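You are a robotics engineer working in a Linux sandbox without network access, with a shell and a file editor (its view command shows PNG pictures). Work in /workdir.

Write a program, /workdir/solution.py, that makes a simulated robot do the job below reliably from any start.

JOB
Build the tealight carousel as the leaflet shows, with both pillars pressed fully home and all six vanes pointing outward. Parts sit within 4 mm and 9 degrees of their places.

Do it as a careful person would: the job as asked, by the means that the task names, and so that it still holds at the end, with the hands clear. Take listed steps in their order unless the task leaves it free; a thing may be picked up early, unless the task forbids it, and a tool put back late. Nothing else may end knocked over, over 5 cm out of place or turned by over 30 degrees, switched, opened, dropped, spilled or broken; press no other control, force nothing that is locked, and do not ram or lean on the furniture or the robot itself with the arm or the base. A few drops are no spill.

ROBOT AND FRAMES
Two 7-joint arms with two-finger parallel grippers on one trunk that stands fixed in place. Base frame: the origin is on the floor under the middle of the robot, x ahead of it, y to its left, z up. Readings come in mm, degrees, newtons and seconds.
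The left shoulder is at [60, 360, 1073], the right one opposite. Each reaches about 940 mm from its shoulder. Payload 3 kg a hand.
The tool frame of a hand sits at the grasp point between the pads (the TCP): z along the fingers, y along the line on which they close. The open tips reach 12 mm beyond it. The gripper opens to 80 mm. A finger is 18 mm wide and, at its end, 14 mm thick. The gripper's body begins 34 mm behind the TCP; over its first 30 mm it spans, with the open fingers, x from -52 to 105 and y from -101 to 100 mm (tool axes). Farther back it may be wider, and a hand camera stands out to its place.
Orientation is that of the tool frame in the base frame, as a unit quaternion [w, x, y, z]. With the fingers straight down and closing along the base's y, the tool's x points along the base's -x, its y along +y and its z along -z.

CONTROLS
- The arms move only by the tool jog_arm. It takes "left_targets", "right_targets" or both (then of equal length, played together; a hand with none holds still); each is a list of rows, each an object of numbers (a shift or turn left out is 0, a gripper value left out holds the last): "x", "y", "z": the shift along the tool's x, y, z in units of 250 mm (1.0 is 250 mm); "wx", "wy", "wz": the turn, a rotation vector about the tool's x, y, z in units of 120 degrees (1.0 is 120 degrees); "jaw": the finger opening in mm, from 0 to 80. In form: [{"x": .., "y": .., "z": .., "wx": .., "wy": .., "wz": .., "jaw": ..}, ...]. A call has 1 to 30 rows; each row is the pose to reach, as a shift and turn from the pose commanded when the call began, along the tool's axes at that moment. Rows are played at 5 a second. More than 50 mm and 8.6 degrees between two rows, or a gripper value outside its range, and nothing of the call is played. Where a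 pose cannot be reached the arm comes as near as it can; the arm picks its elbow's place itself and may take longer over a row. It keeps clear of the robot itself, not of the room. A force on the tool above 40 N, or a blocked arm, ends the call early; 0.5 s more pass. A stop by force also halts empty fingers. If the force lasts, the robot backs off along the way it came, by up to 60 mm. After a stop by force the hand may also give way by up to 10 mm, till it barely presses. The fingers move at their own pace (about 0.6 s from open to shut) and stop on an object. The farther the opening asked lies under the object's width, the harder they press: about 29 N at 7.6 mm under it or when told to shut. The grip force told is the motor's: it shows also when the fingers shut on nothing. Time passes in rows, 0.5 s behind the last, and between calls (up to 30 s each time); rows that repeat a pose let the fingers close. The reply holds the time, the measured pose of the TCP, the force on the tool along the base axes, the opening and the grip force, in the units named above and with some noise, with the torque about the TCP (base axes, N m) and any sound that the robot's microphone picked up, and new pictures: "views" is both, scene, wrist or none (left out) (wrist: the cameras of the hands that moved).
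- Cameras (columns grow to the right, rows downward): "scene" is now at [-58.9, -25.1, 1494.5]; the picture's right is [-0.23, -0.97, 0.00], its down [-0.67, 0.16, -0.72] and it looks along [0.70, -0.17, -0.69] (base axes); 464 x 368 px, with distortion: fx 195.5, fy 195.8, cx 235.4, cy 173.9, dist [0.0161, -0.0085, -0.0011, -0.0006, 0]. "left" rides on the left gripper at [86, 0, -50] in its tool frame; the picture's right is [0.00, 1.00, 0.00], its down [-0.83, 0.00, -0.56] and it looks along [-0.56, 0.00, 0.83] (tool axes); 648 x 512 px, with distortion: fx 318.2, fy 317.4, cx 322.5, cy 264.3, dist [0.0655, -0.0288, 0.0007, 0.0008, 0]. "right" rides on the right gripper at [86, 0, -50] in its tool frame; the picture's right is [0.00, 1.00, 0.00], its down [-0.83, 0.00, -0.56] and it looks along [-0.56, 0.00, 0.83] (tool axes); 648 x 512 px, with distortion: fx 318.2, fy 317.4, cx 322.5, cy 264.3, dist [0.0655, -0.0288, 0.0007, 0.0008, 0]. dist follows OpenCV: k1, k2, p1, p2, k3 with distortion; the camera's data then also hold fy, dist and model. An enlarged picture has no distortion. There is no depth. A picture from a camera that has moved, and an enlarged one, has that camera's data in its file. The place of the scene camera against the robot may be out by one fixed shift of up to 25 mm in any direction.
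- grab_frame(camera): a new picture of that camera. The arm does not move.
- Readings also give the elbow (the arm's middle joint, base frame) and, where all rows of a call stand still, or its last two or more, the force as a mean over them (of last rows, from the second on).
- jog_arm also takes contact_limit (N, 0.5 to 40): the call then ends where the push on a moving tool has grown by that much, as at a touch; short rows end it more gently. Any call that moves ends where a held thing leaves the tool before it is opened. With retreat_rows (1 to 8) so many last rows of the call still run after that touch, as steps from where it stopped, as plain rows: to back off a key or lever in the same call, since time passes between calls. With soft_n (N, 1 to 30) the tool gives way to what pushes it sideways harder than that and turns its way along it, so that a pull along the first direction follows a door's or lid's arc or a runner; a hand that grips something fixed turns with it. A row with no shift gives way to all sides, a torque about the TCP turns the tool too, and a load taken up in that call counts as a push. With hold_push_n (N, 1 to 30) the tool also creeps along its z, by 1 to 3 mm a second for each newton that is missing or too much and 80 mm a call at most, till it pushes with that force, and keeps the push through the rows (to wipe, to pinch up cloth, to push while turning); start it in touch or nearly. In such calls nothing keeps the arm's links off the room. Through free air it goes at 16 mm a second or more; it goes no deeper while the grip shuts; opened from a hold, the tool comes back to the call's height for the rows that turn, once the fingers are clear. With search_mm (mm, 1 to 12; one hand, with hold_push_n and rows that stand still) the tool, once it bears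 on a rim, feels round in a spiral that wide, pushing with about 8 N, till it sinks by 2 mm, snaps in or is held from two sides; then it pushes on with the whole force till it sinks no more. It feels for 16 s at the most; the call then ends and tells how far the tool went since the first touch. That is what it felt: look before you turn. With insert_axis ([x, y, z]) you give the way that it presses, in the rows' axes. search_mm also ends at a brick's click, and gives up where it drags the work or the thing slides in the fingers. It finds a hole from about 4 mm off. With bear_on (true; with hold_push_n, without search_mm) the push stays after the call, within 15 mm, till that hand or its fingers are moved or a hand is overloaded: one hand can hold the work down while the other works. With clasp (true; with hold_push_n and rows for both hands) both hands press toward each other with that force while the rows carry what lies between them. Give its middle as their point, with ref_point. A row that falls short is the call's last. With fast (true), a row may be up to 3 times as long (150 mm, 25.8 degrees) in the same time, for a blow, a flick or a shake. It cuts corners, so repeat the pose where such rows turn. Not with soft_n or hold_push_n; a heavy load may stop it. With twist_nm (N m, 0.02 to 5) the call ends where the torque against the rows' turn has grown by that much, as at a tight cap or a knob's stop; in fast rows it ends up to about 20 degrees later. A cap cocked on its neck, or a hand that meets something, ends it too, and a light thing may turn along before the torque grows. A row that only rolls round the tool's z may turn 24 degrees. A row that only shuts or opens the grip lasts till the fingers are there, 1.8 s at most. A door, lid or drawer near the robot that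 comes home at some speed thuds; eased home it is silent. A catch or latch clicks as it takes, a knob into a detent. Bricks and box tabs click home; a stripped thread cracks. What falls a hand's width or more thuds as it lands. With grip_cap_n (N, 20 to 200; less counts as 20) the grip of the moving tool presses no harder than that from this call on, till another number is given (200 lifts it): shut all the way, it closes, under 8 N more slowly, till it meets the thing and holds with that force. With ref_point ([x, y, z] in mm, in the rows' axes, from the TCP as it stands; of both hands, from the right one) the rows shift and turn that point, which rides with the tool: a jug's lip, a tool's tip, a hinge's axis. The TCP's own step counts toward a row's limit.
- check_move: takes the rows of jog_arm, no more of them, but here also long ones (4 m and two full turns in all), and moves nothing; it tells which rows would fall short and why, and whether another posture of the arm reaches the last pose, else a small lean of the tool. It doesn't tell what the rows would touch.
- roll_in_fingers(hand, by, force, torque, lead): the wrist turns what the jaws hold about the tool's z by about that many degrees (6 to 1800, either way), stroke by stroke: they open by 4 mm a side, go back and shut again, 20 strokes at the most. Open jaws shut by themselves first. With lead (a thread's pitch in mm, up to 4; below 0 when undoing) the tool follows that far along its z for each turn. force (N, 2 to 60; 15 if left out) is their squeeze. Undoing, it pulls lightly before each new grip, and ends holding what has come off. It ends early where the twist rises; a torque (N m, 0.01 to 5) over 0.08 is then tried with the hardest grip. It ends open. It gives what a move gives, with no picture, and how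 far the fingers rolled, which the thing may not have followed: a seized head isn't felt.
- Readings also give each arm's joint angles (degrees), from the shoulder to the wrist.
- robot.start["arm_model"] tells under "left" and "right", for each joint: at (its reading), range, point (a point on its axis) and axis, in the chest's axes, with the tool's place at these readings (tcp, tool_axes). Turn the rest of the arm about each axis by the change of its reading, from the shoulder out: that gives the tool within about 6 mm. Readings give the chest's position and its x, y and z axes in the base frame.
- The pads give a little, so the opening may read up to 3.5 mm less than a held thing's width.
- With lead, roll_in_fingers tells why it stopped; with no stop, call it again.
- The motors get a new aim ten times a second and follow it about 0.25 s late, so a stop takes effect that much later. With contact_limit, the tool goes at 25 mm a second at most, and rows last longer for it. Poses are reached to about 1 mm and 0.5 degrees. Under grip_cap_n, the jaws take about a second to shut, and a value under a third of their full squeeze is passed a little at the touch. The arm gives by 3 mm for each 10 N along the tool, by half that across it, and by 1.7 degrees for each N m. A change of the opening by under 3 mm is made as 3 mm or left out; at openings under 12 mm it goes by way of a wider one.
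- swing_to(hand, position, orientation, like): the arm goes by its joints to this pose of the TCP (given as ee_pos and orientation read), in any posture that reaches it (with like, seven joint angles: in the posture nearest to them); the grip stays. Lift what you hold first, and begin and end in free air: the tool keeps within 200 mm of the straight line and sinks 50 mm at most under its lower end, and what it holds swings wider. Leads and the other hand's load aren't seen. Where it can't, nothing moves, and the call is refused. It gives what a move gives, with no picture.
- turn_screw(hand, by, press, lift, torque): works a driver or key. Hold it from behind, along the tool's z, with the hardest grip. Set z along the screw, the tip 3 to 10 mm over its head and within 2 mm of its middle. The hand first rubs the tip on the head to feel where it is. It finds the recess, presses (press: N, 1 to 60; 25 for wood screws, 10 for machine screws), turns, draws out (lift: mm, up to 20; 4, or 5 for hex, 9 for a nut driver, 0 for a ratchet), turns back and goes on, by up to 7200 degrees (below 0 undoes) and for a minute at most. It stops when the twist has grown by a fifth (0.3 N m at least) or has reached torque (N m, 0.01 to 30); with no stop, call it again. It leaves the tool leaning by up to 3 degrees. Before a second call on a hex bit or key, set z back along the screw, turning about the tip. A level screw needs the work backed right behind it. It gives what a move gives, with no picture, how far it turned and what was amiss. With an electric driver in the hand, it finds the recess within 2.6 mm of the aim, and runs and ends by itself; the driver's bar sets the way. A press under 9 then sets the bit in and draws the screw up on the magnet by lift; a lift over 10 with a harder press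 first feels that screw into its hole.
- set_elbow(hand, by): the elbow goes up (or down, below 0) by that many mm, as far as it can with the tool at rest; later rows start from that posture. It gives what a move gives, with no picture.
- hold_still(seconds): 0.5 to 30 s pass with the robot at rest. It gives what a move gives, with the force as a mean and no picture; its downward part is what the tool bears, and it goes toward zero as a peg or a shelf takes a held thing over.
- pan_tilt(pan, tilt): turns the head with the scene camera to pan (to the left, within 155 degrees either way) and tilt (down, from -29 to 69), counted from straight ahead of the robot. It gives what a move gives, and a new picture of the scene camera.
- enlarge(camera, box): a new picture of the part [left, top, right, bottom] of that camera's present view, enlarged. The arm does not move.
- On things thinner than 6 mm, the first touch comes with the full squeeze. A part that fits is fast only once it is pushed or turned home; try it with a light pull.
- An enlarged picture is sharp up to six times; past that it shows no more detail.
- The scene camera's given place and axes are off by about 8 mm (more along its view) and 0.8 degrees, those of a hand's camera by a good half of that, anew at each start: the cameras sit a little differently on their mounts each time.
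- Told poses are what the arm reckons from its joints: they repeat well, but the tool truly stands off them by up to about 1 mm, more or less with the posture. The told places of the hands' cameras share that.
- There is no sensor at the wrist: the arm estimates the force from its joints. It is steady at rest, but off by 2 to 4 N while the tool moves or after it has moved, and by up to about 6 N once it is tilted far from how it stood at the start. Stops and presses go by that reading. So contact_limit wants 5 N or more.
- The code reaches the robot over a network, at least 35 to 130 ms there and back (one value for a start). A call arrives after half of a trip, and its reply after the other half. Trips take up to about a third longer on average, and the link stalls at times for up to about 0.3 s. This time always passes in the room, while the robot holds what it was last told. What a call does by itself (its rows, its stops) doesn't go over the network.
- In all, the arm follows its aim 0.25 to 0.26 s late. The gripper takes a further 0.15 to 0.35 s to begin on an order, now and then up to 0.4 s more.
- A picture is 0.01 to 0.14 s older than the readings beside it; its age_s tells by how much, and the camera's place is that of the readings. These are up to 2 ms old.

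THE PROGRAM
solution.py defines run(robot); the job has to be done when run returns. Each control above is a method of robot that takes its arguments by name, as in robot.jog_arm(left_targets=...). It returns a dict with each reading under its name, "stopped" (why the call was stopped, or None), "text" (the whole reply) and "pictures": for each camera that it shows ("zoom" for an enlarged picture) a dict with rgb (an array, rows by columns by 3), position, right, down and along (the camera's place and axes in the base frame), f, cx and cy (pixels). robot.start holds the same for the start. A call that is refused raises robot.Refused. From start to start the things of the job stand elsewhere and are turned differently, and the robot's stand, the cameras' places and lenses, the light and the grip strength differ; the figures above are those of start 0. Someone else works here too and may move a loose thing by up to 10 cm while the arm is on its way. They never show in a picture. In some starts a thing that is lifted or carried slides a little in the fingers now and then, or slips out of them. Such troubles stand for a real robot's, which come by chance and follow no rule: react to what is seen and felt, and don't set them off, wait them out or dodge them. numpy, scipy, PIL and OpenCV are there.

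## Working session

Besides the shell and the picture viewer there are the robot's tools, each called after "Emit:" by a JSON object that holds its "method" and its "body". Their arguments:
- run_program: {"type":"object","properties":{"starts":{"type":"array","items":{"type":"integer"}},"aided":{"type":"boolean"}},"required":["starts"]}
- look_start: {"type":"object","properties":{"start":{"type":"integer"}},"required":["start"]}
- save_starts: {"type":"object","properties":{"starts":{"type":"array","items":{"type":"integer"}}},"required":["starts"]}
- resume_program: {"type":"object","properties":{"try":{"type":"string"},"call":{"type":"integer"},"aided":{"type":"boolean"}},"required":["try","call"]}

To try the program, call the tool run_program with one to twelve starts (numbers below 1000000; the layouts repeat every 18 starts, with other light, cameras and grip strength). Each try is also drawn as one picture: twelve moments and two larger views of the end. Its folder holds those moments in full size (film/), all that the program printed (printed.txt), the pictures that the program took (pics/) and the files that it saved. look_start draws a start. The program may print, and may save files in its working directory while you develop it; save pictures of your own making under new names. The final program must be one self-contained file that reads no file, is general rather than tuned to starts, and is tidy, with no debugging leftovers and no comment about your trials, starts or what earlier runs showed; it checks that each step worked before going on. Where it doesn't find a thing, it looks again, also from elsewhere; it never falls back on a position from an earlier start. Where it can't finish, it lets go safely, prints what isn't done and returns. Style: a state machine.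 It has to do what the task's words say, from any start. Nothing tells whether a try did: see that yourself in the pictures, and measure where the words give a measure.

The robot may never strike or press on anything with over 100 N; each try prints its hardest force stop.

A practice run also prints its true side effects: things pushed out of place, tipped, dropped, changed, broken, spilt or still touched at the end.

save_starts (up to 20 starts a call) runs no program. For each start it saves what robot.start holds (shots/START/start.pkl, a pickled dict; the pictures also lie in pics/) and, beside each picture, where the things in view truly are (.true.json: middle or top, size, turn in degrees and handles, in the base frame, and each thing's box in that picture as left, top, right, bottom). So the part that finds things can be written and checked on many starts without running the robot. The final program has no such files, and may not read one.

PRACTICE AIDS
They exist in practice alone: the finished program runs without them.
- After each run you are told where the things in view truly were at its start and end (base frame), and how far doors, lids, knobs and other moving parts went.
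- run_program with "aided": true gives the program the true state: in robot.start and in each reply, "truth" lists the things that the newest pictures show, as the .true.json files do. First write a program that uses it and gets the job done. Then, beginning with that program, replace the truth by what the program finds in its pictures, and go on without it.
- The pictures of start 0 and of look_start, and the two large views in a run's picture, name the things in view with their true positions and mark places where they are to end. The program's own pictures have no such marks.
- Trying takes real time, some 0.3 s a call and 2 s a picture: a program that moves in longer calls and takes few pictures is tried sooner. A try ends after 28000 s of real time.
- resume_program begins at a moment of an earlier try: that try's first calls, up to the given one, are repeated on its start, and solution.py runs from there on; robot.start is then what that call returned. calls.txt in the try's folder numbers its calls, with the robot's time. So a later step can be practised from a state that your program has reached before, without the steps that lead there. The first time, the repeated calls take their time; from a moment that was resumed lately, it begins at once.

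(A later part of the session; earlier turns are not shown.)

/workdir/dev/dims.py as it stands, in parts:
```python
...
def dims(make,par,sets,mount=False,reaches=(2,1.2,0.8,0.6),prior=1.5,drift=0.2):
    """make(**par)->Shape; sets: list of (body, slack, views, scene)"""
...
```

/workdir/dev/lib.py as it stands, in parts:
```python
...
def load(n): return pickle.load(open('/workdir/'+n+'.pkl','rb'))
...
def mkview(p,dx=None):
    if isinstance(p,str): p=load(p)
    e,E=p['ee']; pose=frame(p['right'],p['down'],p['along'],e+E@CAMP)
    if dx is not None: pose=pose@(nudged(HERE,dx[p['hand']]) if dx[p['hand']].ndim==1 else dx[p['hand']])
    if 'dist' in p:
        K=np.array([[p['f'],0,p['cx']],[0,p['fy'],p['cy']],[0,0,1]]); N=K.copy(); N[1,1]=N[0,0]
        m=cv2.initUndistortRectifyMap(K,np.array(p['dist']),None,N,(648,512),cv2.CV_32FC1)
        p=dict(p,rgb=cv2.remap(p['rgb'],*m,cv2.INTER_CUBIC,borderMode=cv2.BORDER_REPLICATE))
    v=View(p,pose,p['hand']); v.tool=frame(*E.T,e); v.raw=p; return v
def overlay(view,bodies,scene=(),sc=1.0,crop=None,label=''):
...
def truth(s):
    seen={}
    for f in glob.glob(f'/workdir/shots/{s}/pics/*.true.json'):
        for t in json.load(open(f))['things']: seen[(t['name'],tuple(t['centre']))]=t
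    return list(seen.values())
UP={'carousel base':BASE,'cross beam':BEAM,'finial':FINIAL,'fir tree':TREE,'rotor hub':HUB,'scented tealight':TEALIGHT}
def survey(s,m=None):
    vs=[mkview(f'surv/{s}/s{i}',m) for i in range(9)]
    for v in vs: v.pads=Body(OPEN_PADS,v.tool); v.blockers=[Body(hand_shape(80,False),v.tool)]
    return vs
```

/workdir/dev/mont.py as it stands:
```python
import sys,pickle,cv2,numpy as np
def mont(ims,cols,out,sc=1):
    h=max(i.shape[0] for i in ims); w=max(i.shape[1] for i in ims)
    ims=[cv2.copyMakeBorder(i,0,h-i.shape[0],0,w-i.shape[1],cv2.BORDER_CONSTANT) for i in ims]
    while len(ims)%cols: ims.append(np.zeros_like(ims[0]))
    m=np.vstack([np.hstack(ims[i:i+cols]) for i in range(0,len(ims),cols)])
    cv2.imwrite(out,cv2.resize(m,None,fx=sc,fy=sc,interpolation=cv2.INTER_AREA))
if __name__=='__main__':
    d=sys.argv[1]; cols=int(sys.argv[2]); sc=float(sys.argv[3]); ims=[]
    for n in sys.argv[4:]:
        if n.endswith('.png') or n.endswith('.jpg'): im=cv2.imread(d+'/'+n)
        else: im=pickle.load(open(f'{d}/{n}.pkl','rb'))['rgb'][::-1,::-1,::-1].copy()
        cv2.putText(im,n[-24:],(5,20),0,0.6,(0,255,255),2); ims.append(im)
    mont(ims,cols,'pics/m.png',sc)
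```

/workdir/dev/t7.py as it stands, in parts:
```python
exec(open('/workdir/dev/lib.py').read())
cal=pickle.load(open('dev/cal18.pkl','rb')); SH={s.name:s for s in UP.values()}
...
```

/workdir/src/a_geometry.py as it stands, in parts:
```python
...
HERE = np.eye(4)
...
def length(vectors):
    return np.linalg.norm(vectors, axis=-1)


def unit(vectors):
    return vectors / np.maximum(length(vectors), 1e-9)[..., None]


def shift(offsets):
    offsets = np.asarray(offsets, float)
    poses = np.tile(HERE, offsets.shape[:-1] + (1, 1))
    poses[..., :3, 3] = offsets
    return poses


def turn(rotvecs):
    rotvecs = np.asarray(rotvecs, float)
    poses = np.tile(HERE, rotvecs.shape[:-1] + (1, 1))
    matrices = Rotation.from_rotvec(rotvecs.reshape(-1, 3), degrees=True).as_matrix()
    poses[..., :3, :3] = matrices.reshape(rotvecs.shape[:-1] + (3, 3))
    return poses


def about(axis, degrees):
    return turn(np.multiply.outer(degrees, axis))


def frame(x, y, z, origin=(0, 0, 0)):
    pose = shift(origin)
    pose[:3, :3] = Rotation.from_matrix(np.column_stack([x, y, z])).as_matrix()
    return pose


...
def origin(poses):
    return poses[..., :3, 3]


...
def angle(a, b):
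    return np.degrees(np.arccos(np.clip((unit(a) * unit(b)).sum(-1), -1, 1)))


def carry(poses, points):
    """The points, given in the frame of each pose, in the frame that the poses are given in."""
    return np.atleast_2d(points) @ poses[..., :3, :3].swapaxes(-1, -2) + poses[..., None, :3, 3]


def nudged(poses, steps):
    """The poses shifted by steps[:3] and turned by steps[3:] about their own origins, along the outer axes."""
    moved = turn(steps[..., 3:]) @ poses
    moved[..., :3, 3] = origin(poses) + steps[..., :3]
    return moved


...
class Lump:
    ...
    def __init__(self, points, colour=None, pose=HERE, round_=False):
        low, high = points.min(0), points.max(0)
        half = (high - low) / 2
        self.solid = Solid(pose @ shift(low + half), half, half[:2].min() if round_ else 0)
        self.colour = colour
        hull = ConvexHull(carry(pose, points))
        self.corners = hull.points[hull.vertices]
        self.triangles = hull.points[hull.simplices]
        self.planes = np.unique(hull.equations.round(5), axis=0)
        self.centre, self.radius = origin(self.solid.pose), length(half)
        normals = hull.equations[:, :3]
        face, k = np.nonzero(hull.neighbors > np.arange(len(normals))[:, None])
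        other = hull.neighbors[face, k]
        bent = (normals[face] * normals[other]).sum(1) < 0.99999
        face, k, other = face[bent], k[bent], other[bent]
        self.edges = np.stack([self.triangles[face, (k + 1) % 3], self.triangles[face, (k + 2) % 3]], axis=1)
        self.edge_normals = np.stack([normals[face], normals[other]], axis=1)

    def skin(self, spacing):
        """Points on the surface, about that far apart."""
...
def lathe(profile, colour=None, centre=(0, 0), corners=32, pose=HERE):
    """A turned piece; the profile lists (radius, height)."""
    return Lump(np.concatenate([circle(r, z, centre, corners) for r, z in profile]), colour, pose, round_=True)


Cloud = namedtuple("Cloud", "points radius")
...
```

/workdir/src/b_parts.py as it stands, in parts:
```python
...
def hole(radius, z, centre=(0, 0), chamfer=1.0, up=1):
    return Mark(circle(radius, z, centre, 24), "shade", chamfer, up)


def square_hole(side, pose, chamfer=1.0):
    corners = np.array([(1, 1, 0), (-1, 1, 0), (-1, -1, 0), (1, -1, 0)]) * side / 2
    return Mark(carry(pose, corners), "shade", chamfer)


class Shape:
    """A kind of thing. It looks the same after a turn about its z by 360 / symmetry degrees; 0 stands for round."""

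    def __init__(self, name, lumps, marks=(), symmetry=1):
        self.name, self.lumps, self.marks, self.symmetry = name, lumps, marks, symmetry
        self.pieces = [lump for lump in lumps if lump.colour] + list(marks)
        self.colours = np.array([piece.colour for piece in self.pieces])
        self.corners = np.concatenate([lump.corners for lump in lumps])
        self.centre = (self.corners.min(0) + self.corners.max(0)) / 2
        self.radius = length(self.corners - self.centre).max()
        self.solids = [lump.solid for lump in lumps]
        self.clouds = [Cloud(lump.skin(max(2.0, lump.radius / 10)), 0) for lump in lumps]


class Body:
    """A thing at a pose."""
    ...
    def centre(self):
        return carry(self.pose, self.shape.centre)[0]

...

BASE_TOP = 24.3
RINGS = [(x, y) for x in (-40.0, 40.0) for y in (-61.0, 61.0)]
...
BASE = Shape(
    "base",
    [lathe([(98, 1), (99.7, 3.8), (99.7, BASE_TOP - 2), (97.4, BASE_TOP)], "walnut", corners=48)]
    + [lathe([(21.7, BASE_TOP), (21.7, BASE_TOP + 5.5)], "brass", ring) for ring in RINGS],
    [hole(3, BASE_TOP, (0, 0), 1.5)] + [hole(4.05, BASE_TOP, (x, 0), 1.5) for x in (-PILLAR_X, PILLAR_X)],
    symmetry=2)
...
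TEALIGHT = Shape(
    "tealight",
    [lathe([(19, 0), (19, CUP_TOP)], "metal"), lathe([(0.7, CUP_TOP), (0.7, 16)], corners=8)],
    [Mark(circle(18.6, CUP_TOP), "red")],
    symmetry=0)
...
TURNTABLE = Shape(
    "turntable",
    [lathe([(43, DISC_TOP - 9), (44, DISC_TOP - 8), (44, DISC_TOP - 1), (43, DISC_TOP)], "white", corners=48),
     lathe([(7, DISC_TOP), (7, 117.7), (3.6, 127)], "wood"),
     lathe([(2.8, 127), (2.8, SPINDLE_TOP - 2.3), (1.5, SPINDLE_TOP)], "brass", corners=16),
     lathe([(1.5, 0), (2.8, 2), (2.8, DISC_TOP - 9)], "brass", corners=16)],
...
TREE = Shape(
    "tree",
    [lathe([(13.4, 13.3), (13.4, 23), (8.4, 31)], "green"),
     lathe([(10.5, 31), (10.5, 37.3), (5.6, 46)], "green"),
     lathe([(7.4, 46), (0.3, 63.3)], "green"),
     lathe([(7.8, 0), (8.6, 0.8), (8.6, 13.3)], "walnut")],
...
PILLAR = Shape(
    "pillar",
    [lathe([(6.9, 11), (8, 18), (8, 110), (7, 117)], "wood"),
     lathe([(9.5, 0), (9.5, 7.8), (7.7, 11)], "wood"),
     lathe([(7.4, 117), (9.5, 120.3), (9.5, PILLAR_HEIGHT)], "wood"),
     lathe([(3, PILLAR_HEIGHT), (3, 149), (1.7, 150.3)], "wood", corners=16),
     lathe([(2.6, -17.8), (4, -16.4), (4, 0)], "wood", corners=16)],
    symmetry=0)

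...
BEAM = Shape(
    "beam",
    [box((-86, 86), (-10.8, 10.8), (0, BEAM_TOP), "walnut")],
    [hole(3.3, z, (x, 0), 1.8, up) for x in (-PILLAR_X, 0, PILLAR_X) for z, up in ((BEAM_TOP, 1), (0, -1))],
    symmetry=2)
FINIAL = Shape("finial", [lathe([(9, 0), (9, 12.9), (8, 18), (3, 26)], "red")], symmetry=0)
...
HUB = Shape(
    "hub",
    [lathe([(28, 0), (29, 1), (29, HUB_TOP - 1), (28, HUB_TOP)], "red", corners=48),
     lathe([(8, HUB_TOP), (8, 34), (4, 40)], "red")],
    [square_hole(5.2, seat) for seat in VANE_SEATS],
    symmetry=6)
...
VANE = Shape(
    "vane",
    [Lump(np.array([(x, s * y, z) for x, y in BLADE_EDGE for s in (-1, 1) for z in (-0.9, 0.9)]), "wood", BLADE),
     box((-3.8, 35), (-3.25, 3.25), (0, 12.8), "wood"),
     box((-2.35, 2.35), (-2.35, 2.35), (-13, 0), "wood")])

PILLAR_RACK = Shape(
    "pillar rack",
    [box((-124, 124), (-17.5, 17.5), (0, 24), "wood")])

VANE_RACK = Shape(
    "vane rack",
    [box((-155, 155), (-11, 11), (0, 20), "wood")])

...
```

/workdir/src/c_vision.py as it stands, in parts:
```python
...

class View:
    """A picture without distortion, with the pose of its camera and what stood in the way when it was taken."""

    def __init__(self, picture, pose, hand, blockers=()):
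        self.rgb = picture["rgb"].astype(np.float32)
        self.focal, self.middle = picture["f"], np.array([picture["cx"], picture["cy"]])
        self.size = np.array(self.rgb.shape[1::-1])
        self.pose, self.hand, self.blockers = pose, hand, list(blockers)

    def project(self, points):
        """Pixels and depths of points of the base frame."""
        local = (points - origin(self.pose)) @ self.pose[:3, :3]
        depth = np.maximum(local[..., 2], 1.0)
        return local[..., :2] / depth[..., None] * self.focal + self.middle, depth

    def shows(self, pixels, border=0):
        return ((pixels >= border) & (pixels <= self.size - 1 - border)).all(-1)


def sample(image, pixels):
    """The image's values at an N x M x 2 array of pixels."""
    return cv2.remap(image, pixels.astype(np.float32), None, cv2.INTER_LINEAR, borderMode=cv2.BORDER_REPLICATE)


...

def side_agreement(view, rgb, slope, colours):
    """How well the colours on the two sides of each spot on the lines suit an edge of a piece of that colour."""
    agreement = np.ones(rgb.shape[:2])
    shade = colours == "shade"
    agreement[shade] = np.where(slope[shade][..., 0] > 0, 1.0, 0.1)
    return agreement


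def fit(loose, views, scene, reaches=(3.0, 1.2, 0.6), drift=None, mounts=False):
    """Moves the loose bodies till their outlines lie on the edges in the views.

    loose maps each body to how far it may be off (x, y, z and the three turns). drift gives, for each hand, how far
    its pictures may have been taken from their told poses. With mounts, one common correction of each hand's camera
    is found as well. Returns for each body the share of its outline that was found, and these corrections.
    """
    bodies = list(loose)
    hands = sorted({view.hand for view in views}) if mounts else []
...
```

View /workdir/pics/m.png

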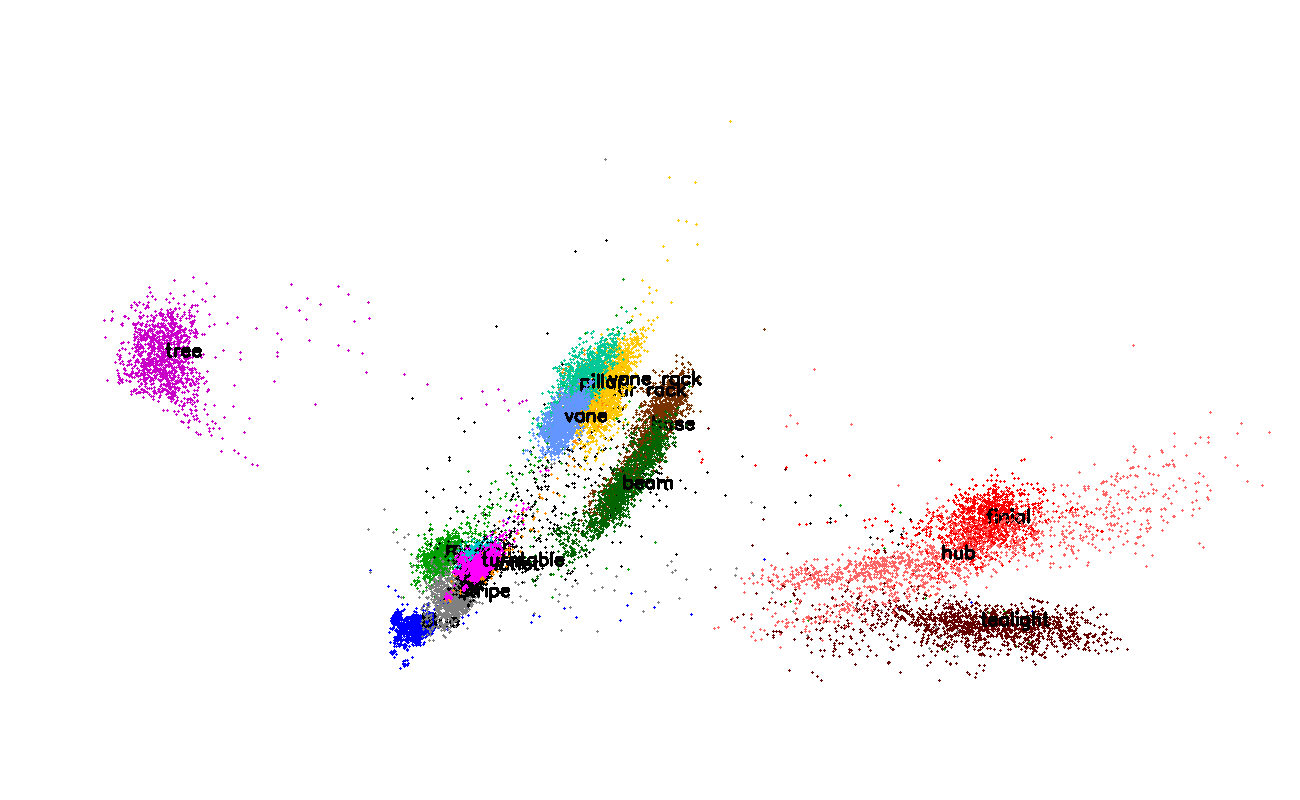

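```bash
cd /workdir; python3 - <<'E'
p='src/c_vision.py'; t=open(p).read()
a=t.index('def side_agreement'); b=t.index('def fit(')
t=t[:a]+'''def side_agreement(view, rgb, slope, colours):
    """How well the colours on the two sides of each spot on the lines suit the edge of a piece of its colour."""
    shares = colour_shares(rgb, view.cast)
    agreement = np.ones(rgb.shape[:2])
    for colour in set(colours):
        rows = colours == colour
        if colour in ("shade", "black"):
            agreement[rows] = np.where(slope[rows, :, 0] > 0, 1.0, 0.1)
        else:
            own = ndimage.uniform_filter1d(shares[colour][rows], 3, axis=1)
            kin = ndimage.uniform_filter1d(shares[KINDRED.get(colour, colour)][rows], 3, axis=1)
            agreement[rows] = (0.15 + 0.85 * np.roll(kin, 3, 1)) * (1 - 0.6 * np.roll(own, -4, 1))
    return agreement


'''+t[b:]
a=t.index('class View:'); b=t.index('    def project')
t=t[:a]+'''KINDRED = {"wood": "warm", "walnut": "warm", "brass": "warm", "white": "grey", "metal": "grey"}


def ramp(values, low, high):
    return np.clip((values - low) / (high - low), 0, 1)


def chroma(rgb):
    return -np.diff(np.log(rgb + 3), axis=-1)


def colour_shares(rgb, cast):
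    """How much each pixel is of each colour, from 0 to 1. The cast is the chroma that the camera gives to the mat."""
    a, b = np.moveaxis(chroma(rgb) - cast, -1, 0)
    red, green = ramp(a - 1.2 * np.maximum(b, 0), 0.3, 0.5), ramp(-a, 0.18, 0.34)
    warm = ramp(a + b, 0.2, 0.36) * (1 - red) * (1 - green)
    walnut = warm * ramp(a - b, 0.04, 0.13)
    grey = 1 - np.maximum(np.maximum(red, green), warm)
    return {"red": red, "green": green, "warm": warm, "walnut": walnut, "wood": warm - walnut, "grey": grey,
            "brass": warm * ramp(b, 0.35, 0.55), "white": grey * ramp(a, 0.01, 0.05), "metal": 0 * grey}


class View:
    """A picture without distortion, with the pose of its camera and the hands as they stood when it was taken."""

    def __init__(self, picture, pose, hand, cast, blockers=()):
        self.rgb = picture["rgb"].astype(np.float32)
        self.focal, self.middle = picture["f"], np.array([picture["cx"], picture["cy"]])
        self.size = np.array(self.rgb.shape[1::-1])
        self.pose, self.hand, self.cast, self.blockers = pose, hand, cast, list(blockers)
        self.pads = None

'''+t[b:]
open(p,'w').write(t)

p='src/b_parts.py'; t=open(p).read()
t=t.replace('''    def __init__(self, name, lumps, marks=(), symmetry=1):
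        self.name, self.lumps, self.marks, self.symmetry = name, lumps, marks, symmetry
''','''    def __init__(self, name, lumps, marks=(), symmetry=1, stands=(HERE,)):
        self.name, self.lumps, self.marks, self.symmetry, self.stands = name, lumps, marks, symmetry, stands
''')
t=t.replace('''        self.clouds = [Cloud(lump.skin(max(2.0, lump.radius / 10)), 0) for lump in lumps]

''','''
    @functools.cached_property
    def clouds(self):
        return [Cloud(lump.skin(max(2.0, lump.radius / 10)), 0) for lump in self.lumps]

    @functools.cached_property
    def rests(self):
        """The poses in which it lies on a level top at z = 0, or stands in its rack."""
        weight = np.average([lump.corners.mean(0) for lump in self.lumps], 0, [lump.volume for lump in self.lumps])
        hull, poses = ConvexHull(self.corners), {}
        for plane, triangle in zip(hull.equations, self.corners[hull.simplices]):
            down = plane[:3]
            sides = np.cross(np.roll(triangle, -1, 0) - triangle, weight - triangle) @ down
            if sides.min() > -1e-6 or sides.max() < 1e-6:
                key = tuple(np.round(down * 8)) if self.symmetry == 1 else round(down[2] * 8)
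                level = frame(*Rotation.align_vectors([-Z], [down])[0].as_matrix().T)
                poses[key] = shift(-carry(level, self.corners)[:, 2].min() * Z) @ level
        return np.array(list(self.stands) + list(poses.values()))

    @functools.cached_property
    def dots(self):
        """Points spread over the coloured surfaces, by colour."""
        found = {}
        for piece in self.pieces:
            if isinstance(piece, Lump):
                points = piece.skin(self.radius / 14)
                points = points - 0.5 * unit(points - piece.centre)
            else:
                points = piece.centre + np.concatenate([(piece.edges[:, 0] - piece.centre) * k for k in (0.95, 0.5)])
            if piece.colour not in ("shade", "metal"):
                found.setdefault(piece.colour, []).append(points)
        rng = np.random.default_rng(0)
        found = {colour: rng.permutation(np.concatenate(points)) for colour, points in found.items()}
        weights = {colour: len(points) ** 0.5 for colour, points in found.items()}
        return {colour: found[colour][:int(64 * w / sum(weights.values()))] for colour, w in weights.items()}

''')
t=t.replace('''"""A kind of thing. It looks the same after a turn about its z by 360 / symmetry degrees; 0 stands for round."""''','''"""A kind of thing. It is the same after a turn about its z by 360 / symmetry degrees; 0 stands for round."""''')
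t=t.replace('''     lathe([(2.6, -17.8), (4, -16.4), (4, 0)], "wood", corners=16)],
    symmetry=0)''','''     lathe([(2.6, -17.8), (4, -16.4), (4, 0)], "wood", corners=16)],
    symmetry=0, stands=[shift(PILLAR_RACK_TOP * Z)])''')
t=t.replace('''(-13, 0), "wood")])''','''(-13, 0), "wood")],
    stands=[shift(VANE_RACK_TOP * Z) @ about(Y, 3.5)])''')
t=t.replace('BASE_TOP = 24.3','PILLAR_RACK_TOP, VANE_RACK_TOP = 24.0, 20.0\nBASE_TOP = 24.3')
t=t.replace('(0, 24), "wood")])','(0, PILLAR_RACK_TOP), "wood")],\n    symmetry=2)').replace('(0, 20), "wood")])','(0, VANE_RACK_TOP), "wood")],\n    symmetry=2)')
open(p,'w').write(t)
p='src/a_geometry.py'; t=open(p).read()
t=t.replace("self.centre, self.radius = origin(self.solid.pose), length(half)","self.centre, self.radius, self.volume = origin(self.solid.pose), length(half), hull.volume")
open(p,'w').write(t)
p='dev/lib.py'; t=open(p).read()
t=t.replace("View(p,pose,p['hand'])","View(p,pose,p['hand'],np.array([0,0.1]))")
open(p,'w').write(t)
E
cat > src/d_search.py <<'E'
# ---------------------------------------------------------------------------------------------------------------------
# Vision: finding things by their colour
# ---------------------------------------------------------------------------------------------------------------------

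RANDOM = np.random.default_rng(0)
ON_TOP = np.array([1, 1, 0, 0, 0, 1.0])


def silhouettes(view, bodies, margin, colours=None):
    """The mask of the bodies' lumps in the view (of these colours only, if given), widened by the margin in mm."""
    mask = np.zeros(view.rgb.shape[:2], np.uint8)
    for body in bodies:
        for piece in list(body.shape.lumps) + list(body.shape.marks):
            if colours is None or piece.colour in colours:
                pixels, depth = view.project(carry(body.pose, piece.edges[:, 0] if isinstance(piece, Mark) else piece.corners))
                if depth.min() > 10 and (pixels.max(0) > 0).all() and (pixels.min(0) < view.size).all():
                    hull = cv2.convexHull(pixels.round().astype(np.int32))
                    cv2.fillConvexPoly(mask, hull, 1)
                    cv2.polylines(mask, [hull], True, 1, int(2 * margin * view.focal / depth.mean()) + 1)
    return mask > 0


class Evidence:
    """Where a view shows colours that the known bodies don't account for."""

    def __init__(self, view, colours, known, margin=1.5):
        self.view, self.maps = view, {}
        rgb = cv2.GaussianBlur(view.rgb, (0, 0), 1.0 if view.focal > 600 else 0.6)
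        shares = colour_shares(rgb, view.cast)
        hidden = silhouettes(view, view.blockers, 2.0)
        covered = silhouettes(view, known, margin) | (shares["grey"] < 0.5)
        light = rgb.mean(2)
        mat = np.percentile(light[~hidden & ~covered], 50) if (~hidden & ~covered).any() else np.inf
        shares["white"] = shares["white"] * (light > 1.12 * mat)
        shares["brass"] = shares["wood"]
        shares["black"] = light < 0.45 * mat
        for colour in colours:
            alike = ("wood", "walnut", "brass") if KINDRED.get(colour) == "warm" else (colour,)
            explained = silhouettes(view, known, margin, alike) & (shares[KINDRED.get(colour, colour)] > 0.3)
            own = (shares[colour] > 0.45) & ~explained & ~hidden
            floor = np.where(covered, -0.3, -0.3 if colour == "white" else -1.0)
            floor[explained | hidden] = 0
            away = cv2.distanceTransform((~own).astype(np.uint8), cv2.DIST_L2, 3) / view.focal
            self.maps[colour] = np.dstack([np.minimum(away, 1), floor]).astype(np.float32)

    def rate(self, points, colour, blur):
        """1 for points on the colour, -1 for points more than blur off it, and 0 where the view can't tell."""
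        pixels, depth = self.view.project(points)
        away, floor = np.moveaxis(sample(self.maps[colour], pixels), -1, 0)
        shown = self.view.shows(pixels) & (depth > 20)
        return np.maximum(1 - 2 * away * depth / blur, floor) * shown, shown


def rating(shape, poses, evidence, blur):
    """How well the shape at each pose agrees with the colours in the views, from -1 to 1."""
    total, seen, count = 0, 0, 0
    for colour, dots in shape.dots.items():
        points = carry(poses, dots).astype(np.float32)
        count += len(dots)
        for source in evidence:
            value, shown = source.rate(points, colour, blur)
            total, seen = total + value.sum(1), seen + shown.sum(1)
    return total / np.maximum(seen, count * min(2, len(evidence)))


def improved(shape, poses, freedom, evidence, start, floor=-np.inf, keep=120, rounds=14):
    """The best of the poses after a random descent from steps of the start size. freedom scales each pose's steps."""
    per_mm = np.array([1, 1, 1] + [60 / shape.radius] * 3)
    poses = poses @ shift(shape.centre)
    for size in np.geomspace(start, 0.4, rounds):
        at = poses @ shift(-shape.centre)
        scores = rating(shape, at, evidence, 1.5 * size + 1) - 0.04 * freedom[:, 2]
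        scores -= 0.05 * np.maximum(floor - carry(at, shape.corners[::3])[..., 2].min(1), 0)
        order = np.argsort(-scores).reshape(-1)
        best = order[:keep] if len(poses) != 6 * keep else scores.reshape(6, keep).argmax(0) * keep + np.arange(keep)
        if size < start / 3 and keep > 30:
            best, keep = best[np.argsort(-scores[best])[:30]], 30
        leaders, scores = at[best], scores[best]
        freedom = np.tile(freedom[best], (6, 1))
        steps = RANDOM.normal(size=freedom.shape) * freedom * per_mm * size * 0.6
        steps[:keep] = 0
        poses = nudged(np.tile(poses[best], (6, 1, 1)), steps)
    order = np.argsort(-scores)
    return leaders[order], scores[order]


def guesses(shape, evidence, low, high, top, count=3000, tumbled=True):
    """Poses on the top, between the corners low and high, that put the shape onto spots of its colour."""
    colour, dots = next(iter(shape.dots.items()))
    rests = shape.rests if tumbled else np.array(shape.stands)
    odds = np.where(np.arange(len(rests)) < len(shape.stands), 2.0, 1.0)
    poses = rests[RANDOM.choice(len(rests), count, p=odds / odds.sum())]
    freedom = np.tile(ON_TOP, (count, 1))
    if tumbled:
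        askew = np.arange(count) % 4 == 0
        tipped = turn(RANDOM.normal(size=(askew.sum(), 3)) * 25) @ poses[askew]
        lift = RANDOM.choice([0, 0, 10, BASE_TOP], len(tipped)) - carry(tipped, shape.corners)[..., 2].min(1)
        poses[askew], freedom[askew] = shift(np.outer(lift, Z)) @ tipped, 1
    poses = shift(top * Z) @ about(Z, RANDOM.uniform(0, 360, count)) @ poses
    anchors = carry(poses, dots)[np.arange(count), RANDOM.integers(len(dots), size=count)]
    pitch = max(2.0, np.sqrt(np.prod(high - low) / 16000))
    grid = np.stack(np.meshgrid(np.arange(low[0], high[0], pitch), np.arange(low[1], high[1], pitch)), -1)
    levels, which = np.unique(np.round((anchors[:, 2] - top) / 8), return_inverse=True)
    for k, level in enumerate(levels):
        spots = np.dstack([grid, np.full(grid.shape[:2], top + 8 * level)])
        value, shown = np.sum([source.rate(spots, colour, 8.0) for source in evidence], 0)
        odds = np.maximum(value / np.maximum(shown, min(2, len(evidence))), 0).ravel() ** 4 + 1e-12
        rows = which == k
        picked = grid.reshape(-1, 2)[RANDOM.choice(len(odds), rows.sum(), p=odds / odds.sum())]
        poses[rows, :2, 3] += picked - anchors[rows, :2]
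    return poses, freedom


def spun(shape, pose, views):
    """The pose turned about the shape's own axis so that its holes lie on the darkest spots."""
    poses = pose @ about(Z, np.arange(0, 360 / shape.symmetry, 1.5))
    contrast = np.zeros(len(poses))
    for view in views:
        light = np.log(cv2.GaussianBlur(view.rgb.mean(2), (0, 0), 1.0) + 10)
        for mark in shape.marks:
            rim = mark.edges[:, 0] - mark.centre
            inner, outer = (view.project(carry(poses, mark.centre + rim * k))[0] for k in (0.6, 1.6))
            step = np.median(sample(light, outer), 1) - sample(light, inner).mean(1)
            contrast += np.clip(step, -0.3, 0.6) * view.shows(outer).all(1)
    return poses[contrast.argmax()]


Find = namedtuple("Find", "pose colour edges")


def settle_on_edges(shape, poses, views, evidence, known, slack, tries=3, drift=None):
    """Fits the first few distinct poses to the edges, and returns the best result."""
    tried, finds = [], []
    for pose in poses:
        signature = carry(pose, shape.centre + np.outer([0, 1], Z * shape.radius))
        if shape.symmetry == 1:
            signature = carry(pose, shape.corners)
        if len(tried) < tries and all(length(signature - other).max() > 5 for other in tried):
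            tried.append(signature)
            body = Body(shape, pose)
            if shape in (BASE, TURNTABLE, HUB):
                fit({body: slack}, views, known, (4.0, 2.0), drift)
                body.pose = spun(shape, body.pose, views)
            support = fit({body: slack}, views, known, (4.0, 2.0, 1.0), drift)[0][body]
            finds.append(Find(body.pose, rating(shape, body.pose[None], evidence, 2.0)[0], support))
    return max(finds, key=lambda find: find.colour + find.edges)
E
cat > dev/t8.py <<'E'
exec(open('/workdir/dev/lib.py').read())
cal=pickle.load(open('dev/cal18.pkl','rb'))
for S in (VANE,TURNTABLE,TREE,HUB,PILLAR,TEALIGHT,FINIAL,BEAM): print(S.name,[(round(angle(r[:3,2],Z)),round(carry(r,S.centre)[0,2],1)) for r in S.rests],{k:len(v) for k,v in S.dots.items()})
NAME={v:k for k,v in UP.items()}; NAME.update({VANE:'vane',TURNTABLE:'turntable'})
ims=[]
for s in map(int,sys.argv[1:]):
    vs=survey(s,cal[s][0]); T=truth(s); t0=time.time()
    for v in vs:
        P=np.dstack(np.meshgrid(np.arange(570,900,8.),np.arange(-500,0,8.),[740.])).reshape(-1,3) if 0 else np.array(list(itertools.product(np.arange(570,900,8.),np.arange(-500,50,8.),[740.])))
        u,_=v.project(P); k=v.shows(u); v.c=chroma(sample(v.rgb,u[None])[0][k])
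    for h in('left','right'):
        c=np.median(np.concatenate([v.c for v in vs if v.hand==h]),0)
        for v in vs:
            if v.hand==h: v.cast=c
    known=[]; dy=50*(s in(5,12,15)); log=[]
    for S,n in [(BASE,1),(VANE_RACK,1),(PILLAR_RACK,1),(BEAM,1),(PILLAR,2),(TURNTABLE,1),(HUB,1),(TEALIGHT,4),(FINIAL,2),(TREE,2),(VANE,6)]:
        for i in range(n):
            ev=[Evidence(v,S.dots,known,2.5) for v in vs]
            P,F=guesses(S,ev,np.array([530,-660+dy]),np.array([980,(130 if S in(VANE_RACK,PILLAR_RACK) else 210)+dy]),740,tumbled=S not in(BASE,VANE_RACK,PILLAR_RACK))
            P,sc=improved(S,P,F,ev,8,739)
            f=settle_on_edges(S,P,vs,ev,known,(3,3,2,4,4,8),tries=2); b=Body(S,f.pose); known.append(b)
            c=[t for t in T if t['name']==NAME.get(S)]; e=min([length(b.centre-t['centre']) for t in c]+[999])
            log.append('%s%s t%d c%.2f e%.2f d%.0f'%(S.name,b.centre.round().astype(int).tolist() if e>3 else '',angle(b.pose[:3,2],Z),f.colour,f.edges,e))
    print(s,round(time.time()-t0),' | '.join(log))
    ims+=[overlay(vs[i],known,known) for i in(0,2,6)]
mont(ims,3,'pics/m.png',1)
E
time python3 dev/t8.py 0 1 8
```

```text
vane [(3, np.float64(18.8)), (30, np.float64(5.7)), (133, np.float64(10.2)), (62, np.float64(8.9)), (84, np.float64(10.0)), (151, np.float64(10.5)), (90, np.float64(46.8)), (90, np.float64(46.8))] {'wood': 64}
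turntable [(0, np.float64(105.0)), (103, np.float64(26.0)), (30, np.float64(92.1)), (0, np.float64(105.0)), (180, np.float64(105.0))] {'white': 32, 'wood': 14, 'brass': 16}
tree [(0, np.float64(31.6)), (101, np.float64(11.4)), (180, np.float64(31.6)), (0, np.float64(31.6))] {'green': 42, 'walnut': 21}
hub [(0, np.float64(20.0)), (135, np.float64(17.0)), (90, np.float64(28.9)), (180, np.float64(20.0)), (0, np.float64(20.0))] {'red': 64}
pillar [(0, np.float64(90.2)), (90, np.float64(9.5)), (180, np.float64(84.1)), (0, np.float64(84.0))] {'wood': 64}
tealight [(0, np.float64(8.0)), (180, np.float64(8.0)), (90, np.float64(18.9)), (0, np.float64(8.0))] {'red': 64}
finial [(0, np.float64(13.0)), (101, np.float64(8.8)), (0, np.float64(13.0)), (122, np.float64(9.4)), (180, np.float64(13.0))] {'red': 64}
beam [(0, np.float64(5.0)), (0, np.float64(5.0)), (90, np.float64(10.8)), (180, np.float64(5.0))] {'walnut': 64}
0 18 base t0 c0.64 e0.87 d1 | vane rack[755, -411, 752] t7 c0.90 e0.57 d999 | pillar rack[794, -26, 752] t0 c0.77 e0.83 d999 | beam[603, -244, 754] t90 c0.59 e0.63 d10 | pillar[759, 144, 750] t89 c0.71 e0.30 d999 | pillar[763, 173, 748] t90 c0.60 e0.30 d999 | turntable t28 c0.16 e0.94 d1 | hub t0 c0.92 e0.86 d0 | tealight t0 c0.93 e0.68 d1 | tealight t1 c0.73 e0.63 d1 | tealight t1 c0.76 e0.59 d1 | tealight[681, -101, 758] t94 c0.66 e0.22 d13 | finial t1 c0.64 e0.99 d1 | finial t2 c0.50 e0.93 d1 | tree t0 c0.35 e0.94 d0 | tree t0 c0.39 e0.85 d1 | vane[726, -566, 750] t131 c0.80 e0.61 d5 | vane[770, -462, 765] t51 c0.82 e0.26 d10 | vane t82 c0.87 e0.83 d0 | vane[723, -454, 769] t13 c0.79 e0.57 d5 | vane[828, -457, 770] t142 c0.89 e0.51 d52 | vane[877, -538, 750] t81 c0.50 e0.54 d132
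1 18 base t0 c0.61 e0.90 d2 | vane rack[745, -412, 748] t8 c0.87 e0.63 d999 | pillar rack[794, -26, 752] t0 c0.74 e0.79 d999 | beam[592, -228, 754] t90 c0.53 e0.55 d9 | pillar[768, 145, 750] t89 c0.71 e0.29 d999 | pillar[761, 174, 749] t89 c0.63 e0.31 d999 | turntable t28 c0.38 e0.94 d2 | hub t0 c0.81 e0.86 d1 | tealight t2 c0.93 e0.75 d2 | tealight t0 c0.93 e0.69 d1 | tealight t1 c0.92 e0.65 d1 | tealight t0 c0.73 e0.64 d1 | finial t2 c0.79 e0.96 d1 | finial t0 c0.69 e0.98 d1 | tree t0 c0.46 e0.92 d1 | tree t0 c0.39 e0.87 d1 | vane[925, -408, 746] t27 c0.93 e0.85 d157 | vane[575, -455, 754] t151 c0.80 e0.89 d9 | vane[828, -457, 769] t134 c0.77 e0.37 d52 | vane t2 c0.75 e0.86 d1 | vane t4 c0.76 e0.85 d1 | vane t3 c0.75 e0.81 d1
8 18 base t0 c0.64 e0.85 d1 | vane rack[745, -411, 750] t7 c0.93 e0.54 d999 | pillar rack[795, -25, 752] t0 c0.36 e0.65 d999 | beam[578, -239, 752] t94 c0.52 e0.55 d8 | pillar[750, 145, 763] t80 c0.72 e0.35 d999 | pillar[750, -25, 830] t0 c0.51 e0.77 d999 | turntable t0 c0.35 e0.95 d1 | hub t1 c0.92 e0.92 d1 | tealight t1 c0.86 e0.61 d1 | tealight t1 c0.84 e0.64 d0 | tealight[673, 72, 758] t93 c0.79 e0.21 d13 | tealight t1 c0.64 e0.63 d1 | finial t0 c0.71 e1.00 d1 | finial t1 c0.46 e0.85 d1 | tree t0 c0.50 e0.92 d1 | tree t0 c0.39 e0.90 d0 | vane[767, -560, 750] t83 c0.82 e0.79 d109 | vane[877, -452, 763] t25 c0.80 e0.49 d101 | vane[599, -195, 750] t56 c0.68 e0.50 d4 | vane[770, -454, 763] t61 c0.79 e0.30 d6 | vane t2 c0.65 e0.75 d1 | vane[581, -454, 750] t85 c0.70 e0.36 d7
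real	0m55.828s
user	0m55.656s
sys	0m0.589s
```

View /workdir/pics/m.png

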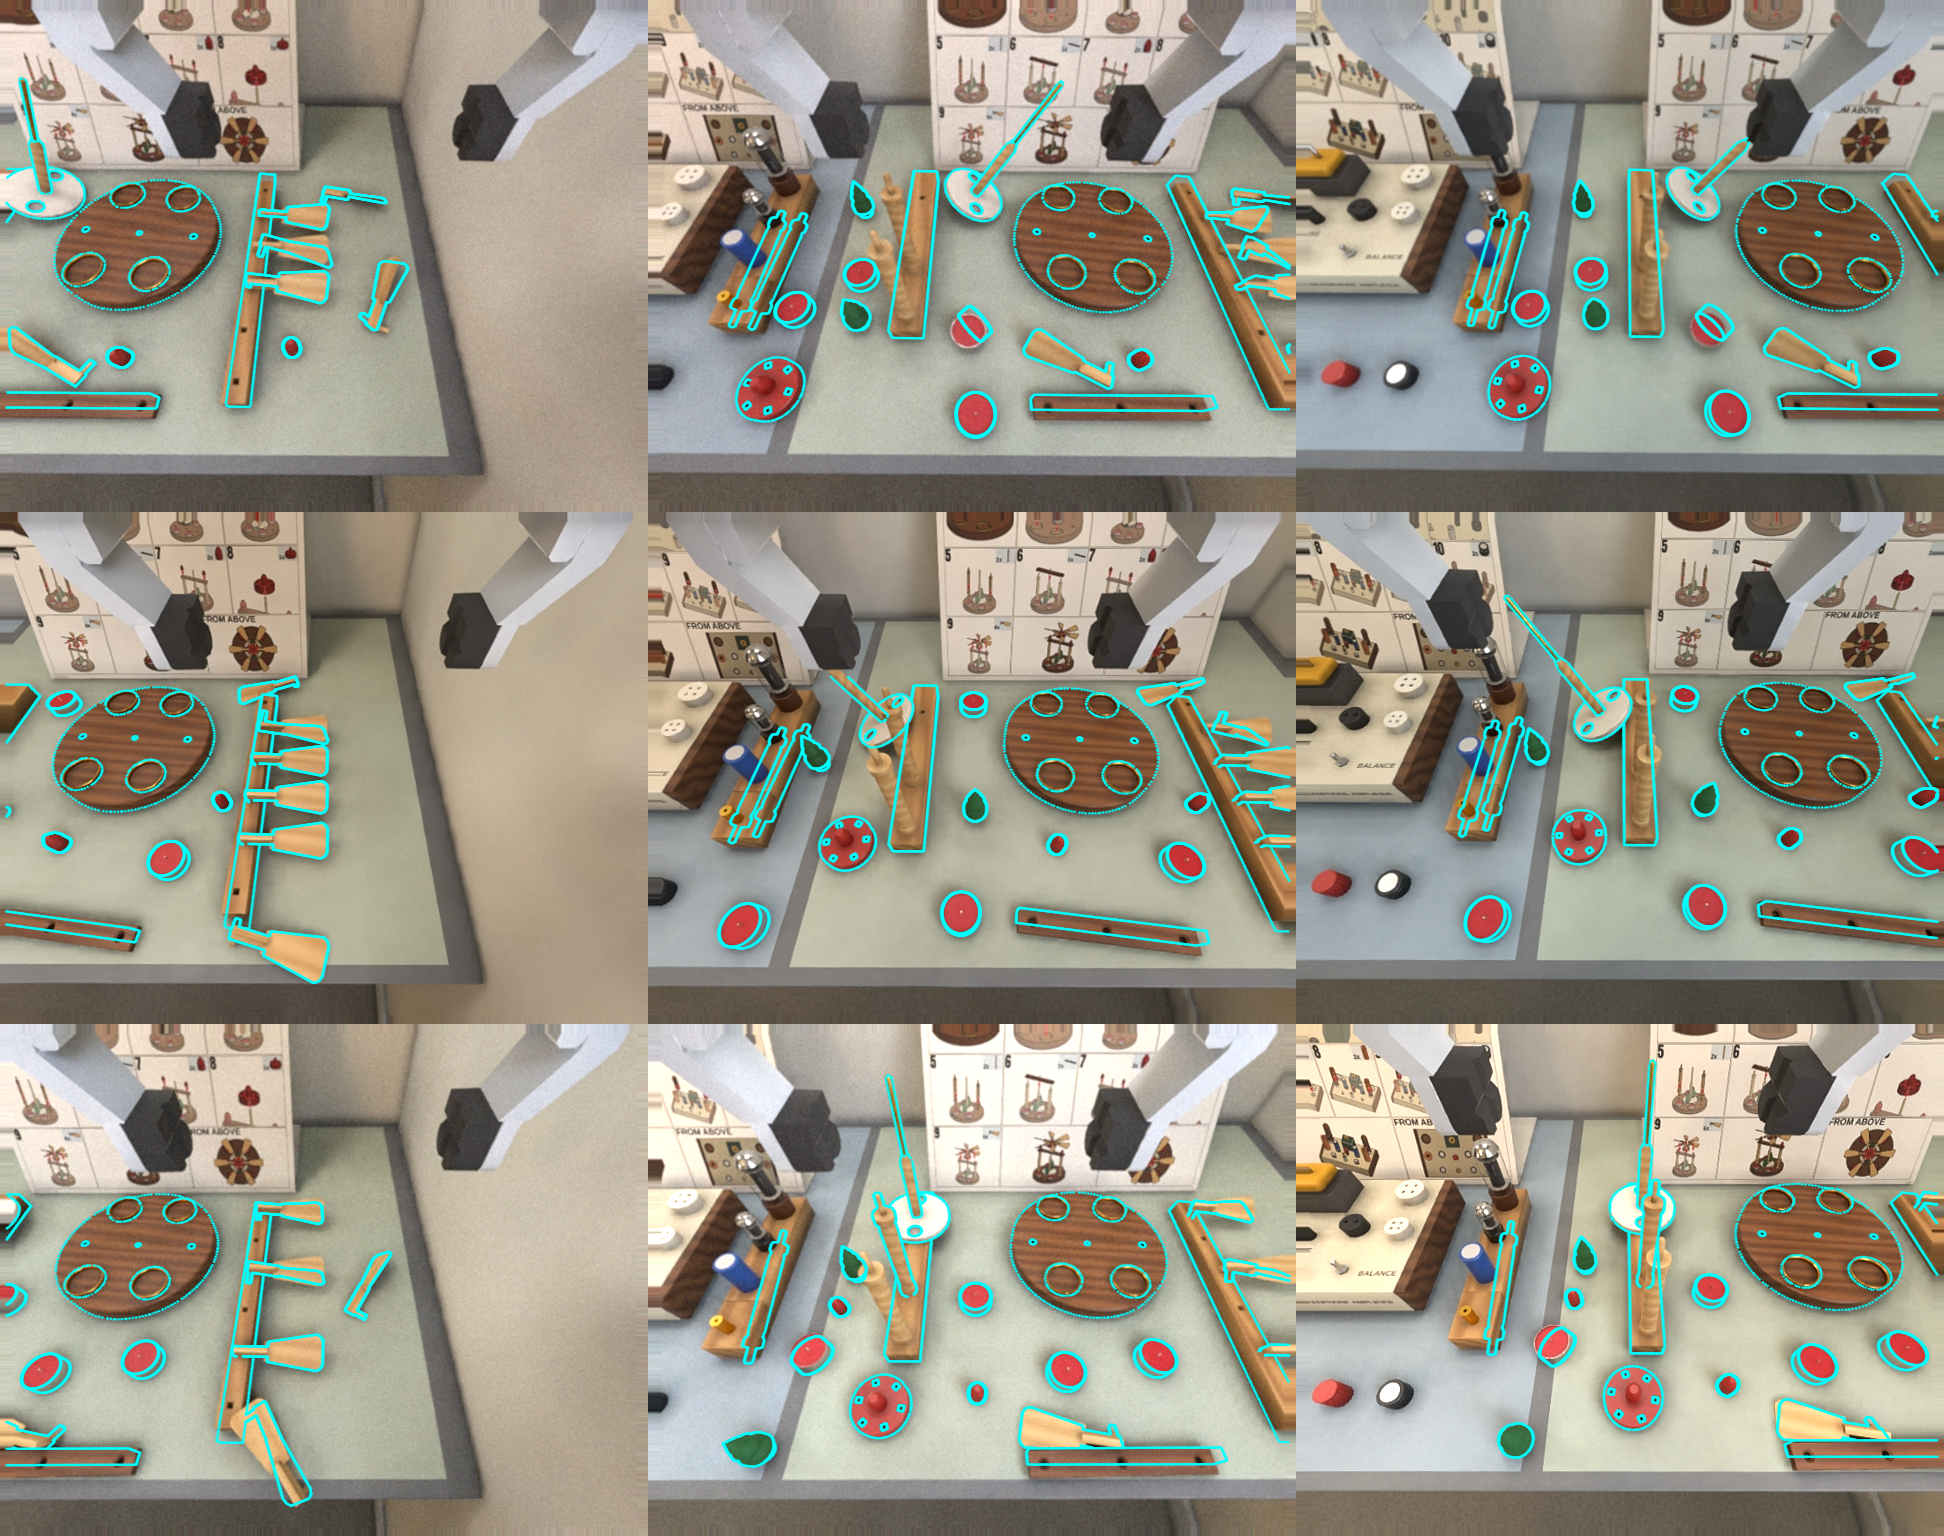

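```bash
cd /workdir; cat >> dev/lib.py <<'E'
def setcast(vs):
    P=np.array(list(itertools.product(np.arange(570,900,8.),np.arange(-500,50,8.),[740.])))
    for v in vs: u,_=v.project(P); v.c=chroma(sample(v.rgb,u[None])[0][v.shows(u)])
    for h in('left','right'):
        c=np.median(np.concatenate([v.c for v in vs if v.hand==h]),0)
        for v in vs:
            if v.hand==h: v.cast=c
    return vs
E
cat > dev/t5.py <<'E'
exec(open('/workdir/dev/dims.py').read())
cal=pickle.load(open('dev/cal18.pkl','rb')); ims=[]
S=[3,7,16]; VS={s:setcast(survey(s,cal[s][0])) for s in S}; FL=(5,5,.1,.01,.01,1)
sets=[(Body(PILLAR_RACK,shift((794,-25,740))),FL,VS[s],[Body(PILLAR,shift((x,-25,764))) for x in(689,749)]) for s in S]
dims(lambda L,W,H,x0,r:Shape('f',[box((-L,L),(-W,W),(0,H),'wood')],[hole(r,H,(x0,0),1)]),dict(L=124,W=17.5,H=24,x0=70,r=3),sets,reaches=(5,3,2,1.5),prior=4)
sets=[(Body(VANE_RACK,shift((750,-412,740))),FL,VS[s][:5],[]) for s in S]
dims(lambda L,W,H,x0,p:Shape('f',[box((-L,L),(-W,W),(0,H),'wood')],[square_hole(5.2,shift((x0+p*k,0,H))) for k in (0,1,2)]),dict(L=150,W=12,H=20,x0=-130,p=52),sets,reaches=(6,3,2,1.5),prior=4)
ims+=[overlay(VS[16][i],[sets[2][0]]) for i in(0,4)]
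sets=[(Body(VANE_RACK,shift((784,162,740))),FL,VS[s][5:],[]) for s in S]
dims(lambda L,W,H:Shape('f',[box((-L,L),(-W,W),(0,H),'wood')]),dict(L=116,W=22,H=28),sets,reaches=(8,5,3,2,1.5),prior=6)
ims+=[overlay(VS[16][i],[sets[2][0]]) for i in(5,7)]
mont(ims,2,'pics/m.png',1.2)
E
time python3 dev/t5.py
```

```text
{'L': '124.60+-0.03', 'W': '17.59+-0.02', 'H': '23.60+-0.06', 'x0': '70.50+-0.07', 'r': '3.42+-0.05'}
pieces [(0, 6994, -0.0, 0.12), (1, 705, 0.08, 0.69)]
pose [795.78 -24.55 740.01] [ 0.   -0.    0.03]
pose [795.04 -25.15 740.05] [0.   0.   0.05]
pose [795.14 -24.77 739.91] [ 0.    0.   -0.05]
{'L': '149.00+-0.05', 'W': '11.27+-0.02', 'H': '24.08+-0.07', 'x0': '-129.82+-0.08', 'p': '52.12+-0.05'}
pieces [(0, 3581, 0.01, 0.1), (1, 285, -0.31, 0.43), (2, 368, -0.23, 0.36), (3, 359, -0.3, 0.5)]
pose [ 750.74 -409.48  740.09] [-0.   -0.    0.01]
pose [ 750.12 -410.24  739.98] [-0.    0.    0.02]
pose [ 749.12 -409.78  739.9 ] [-0.    0.   -0.08]
{'L': '112.73+-0.05', 'W': '21.88+-0.01', 'H': '32.90+-0.10'}
pieces [(0, 4800, -0.01, 0.12)]
pose [787.48 160.32 740.13] [0.   0.   0.05]
pose [786.8  159.95 740.08] [0.01 0.   0.07]
pose [787.76 160.22 739.99] [ 0.01  0.   -0.05]
real	0m33.609s
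user	0m51.349s
sys	0m0.472s
```

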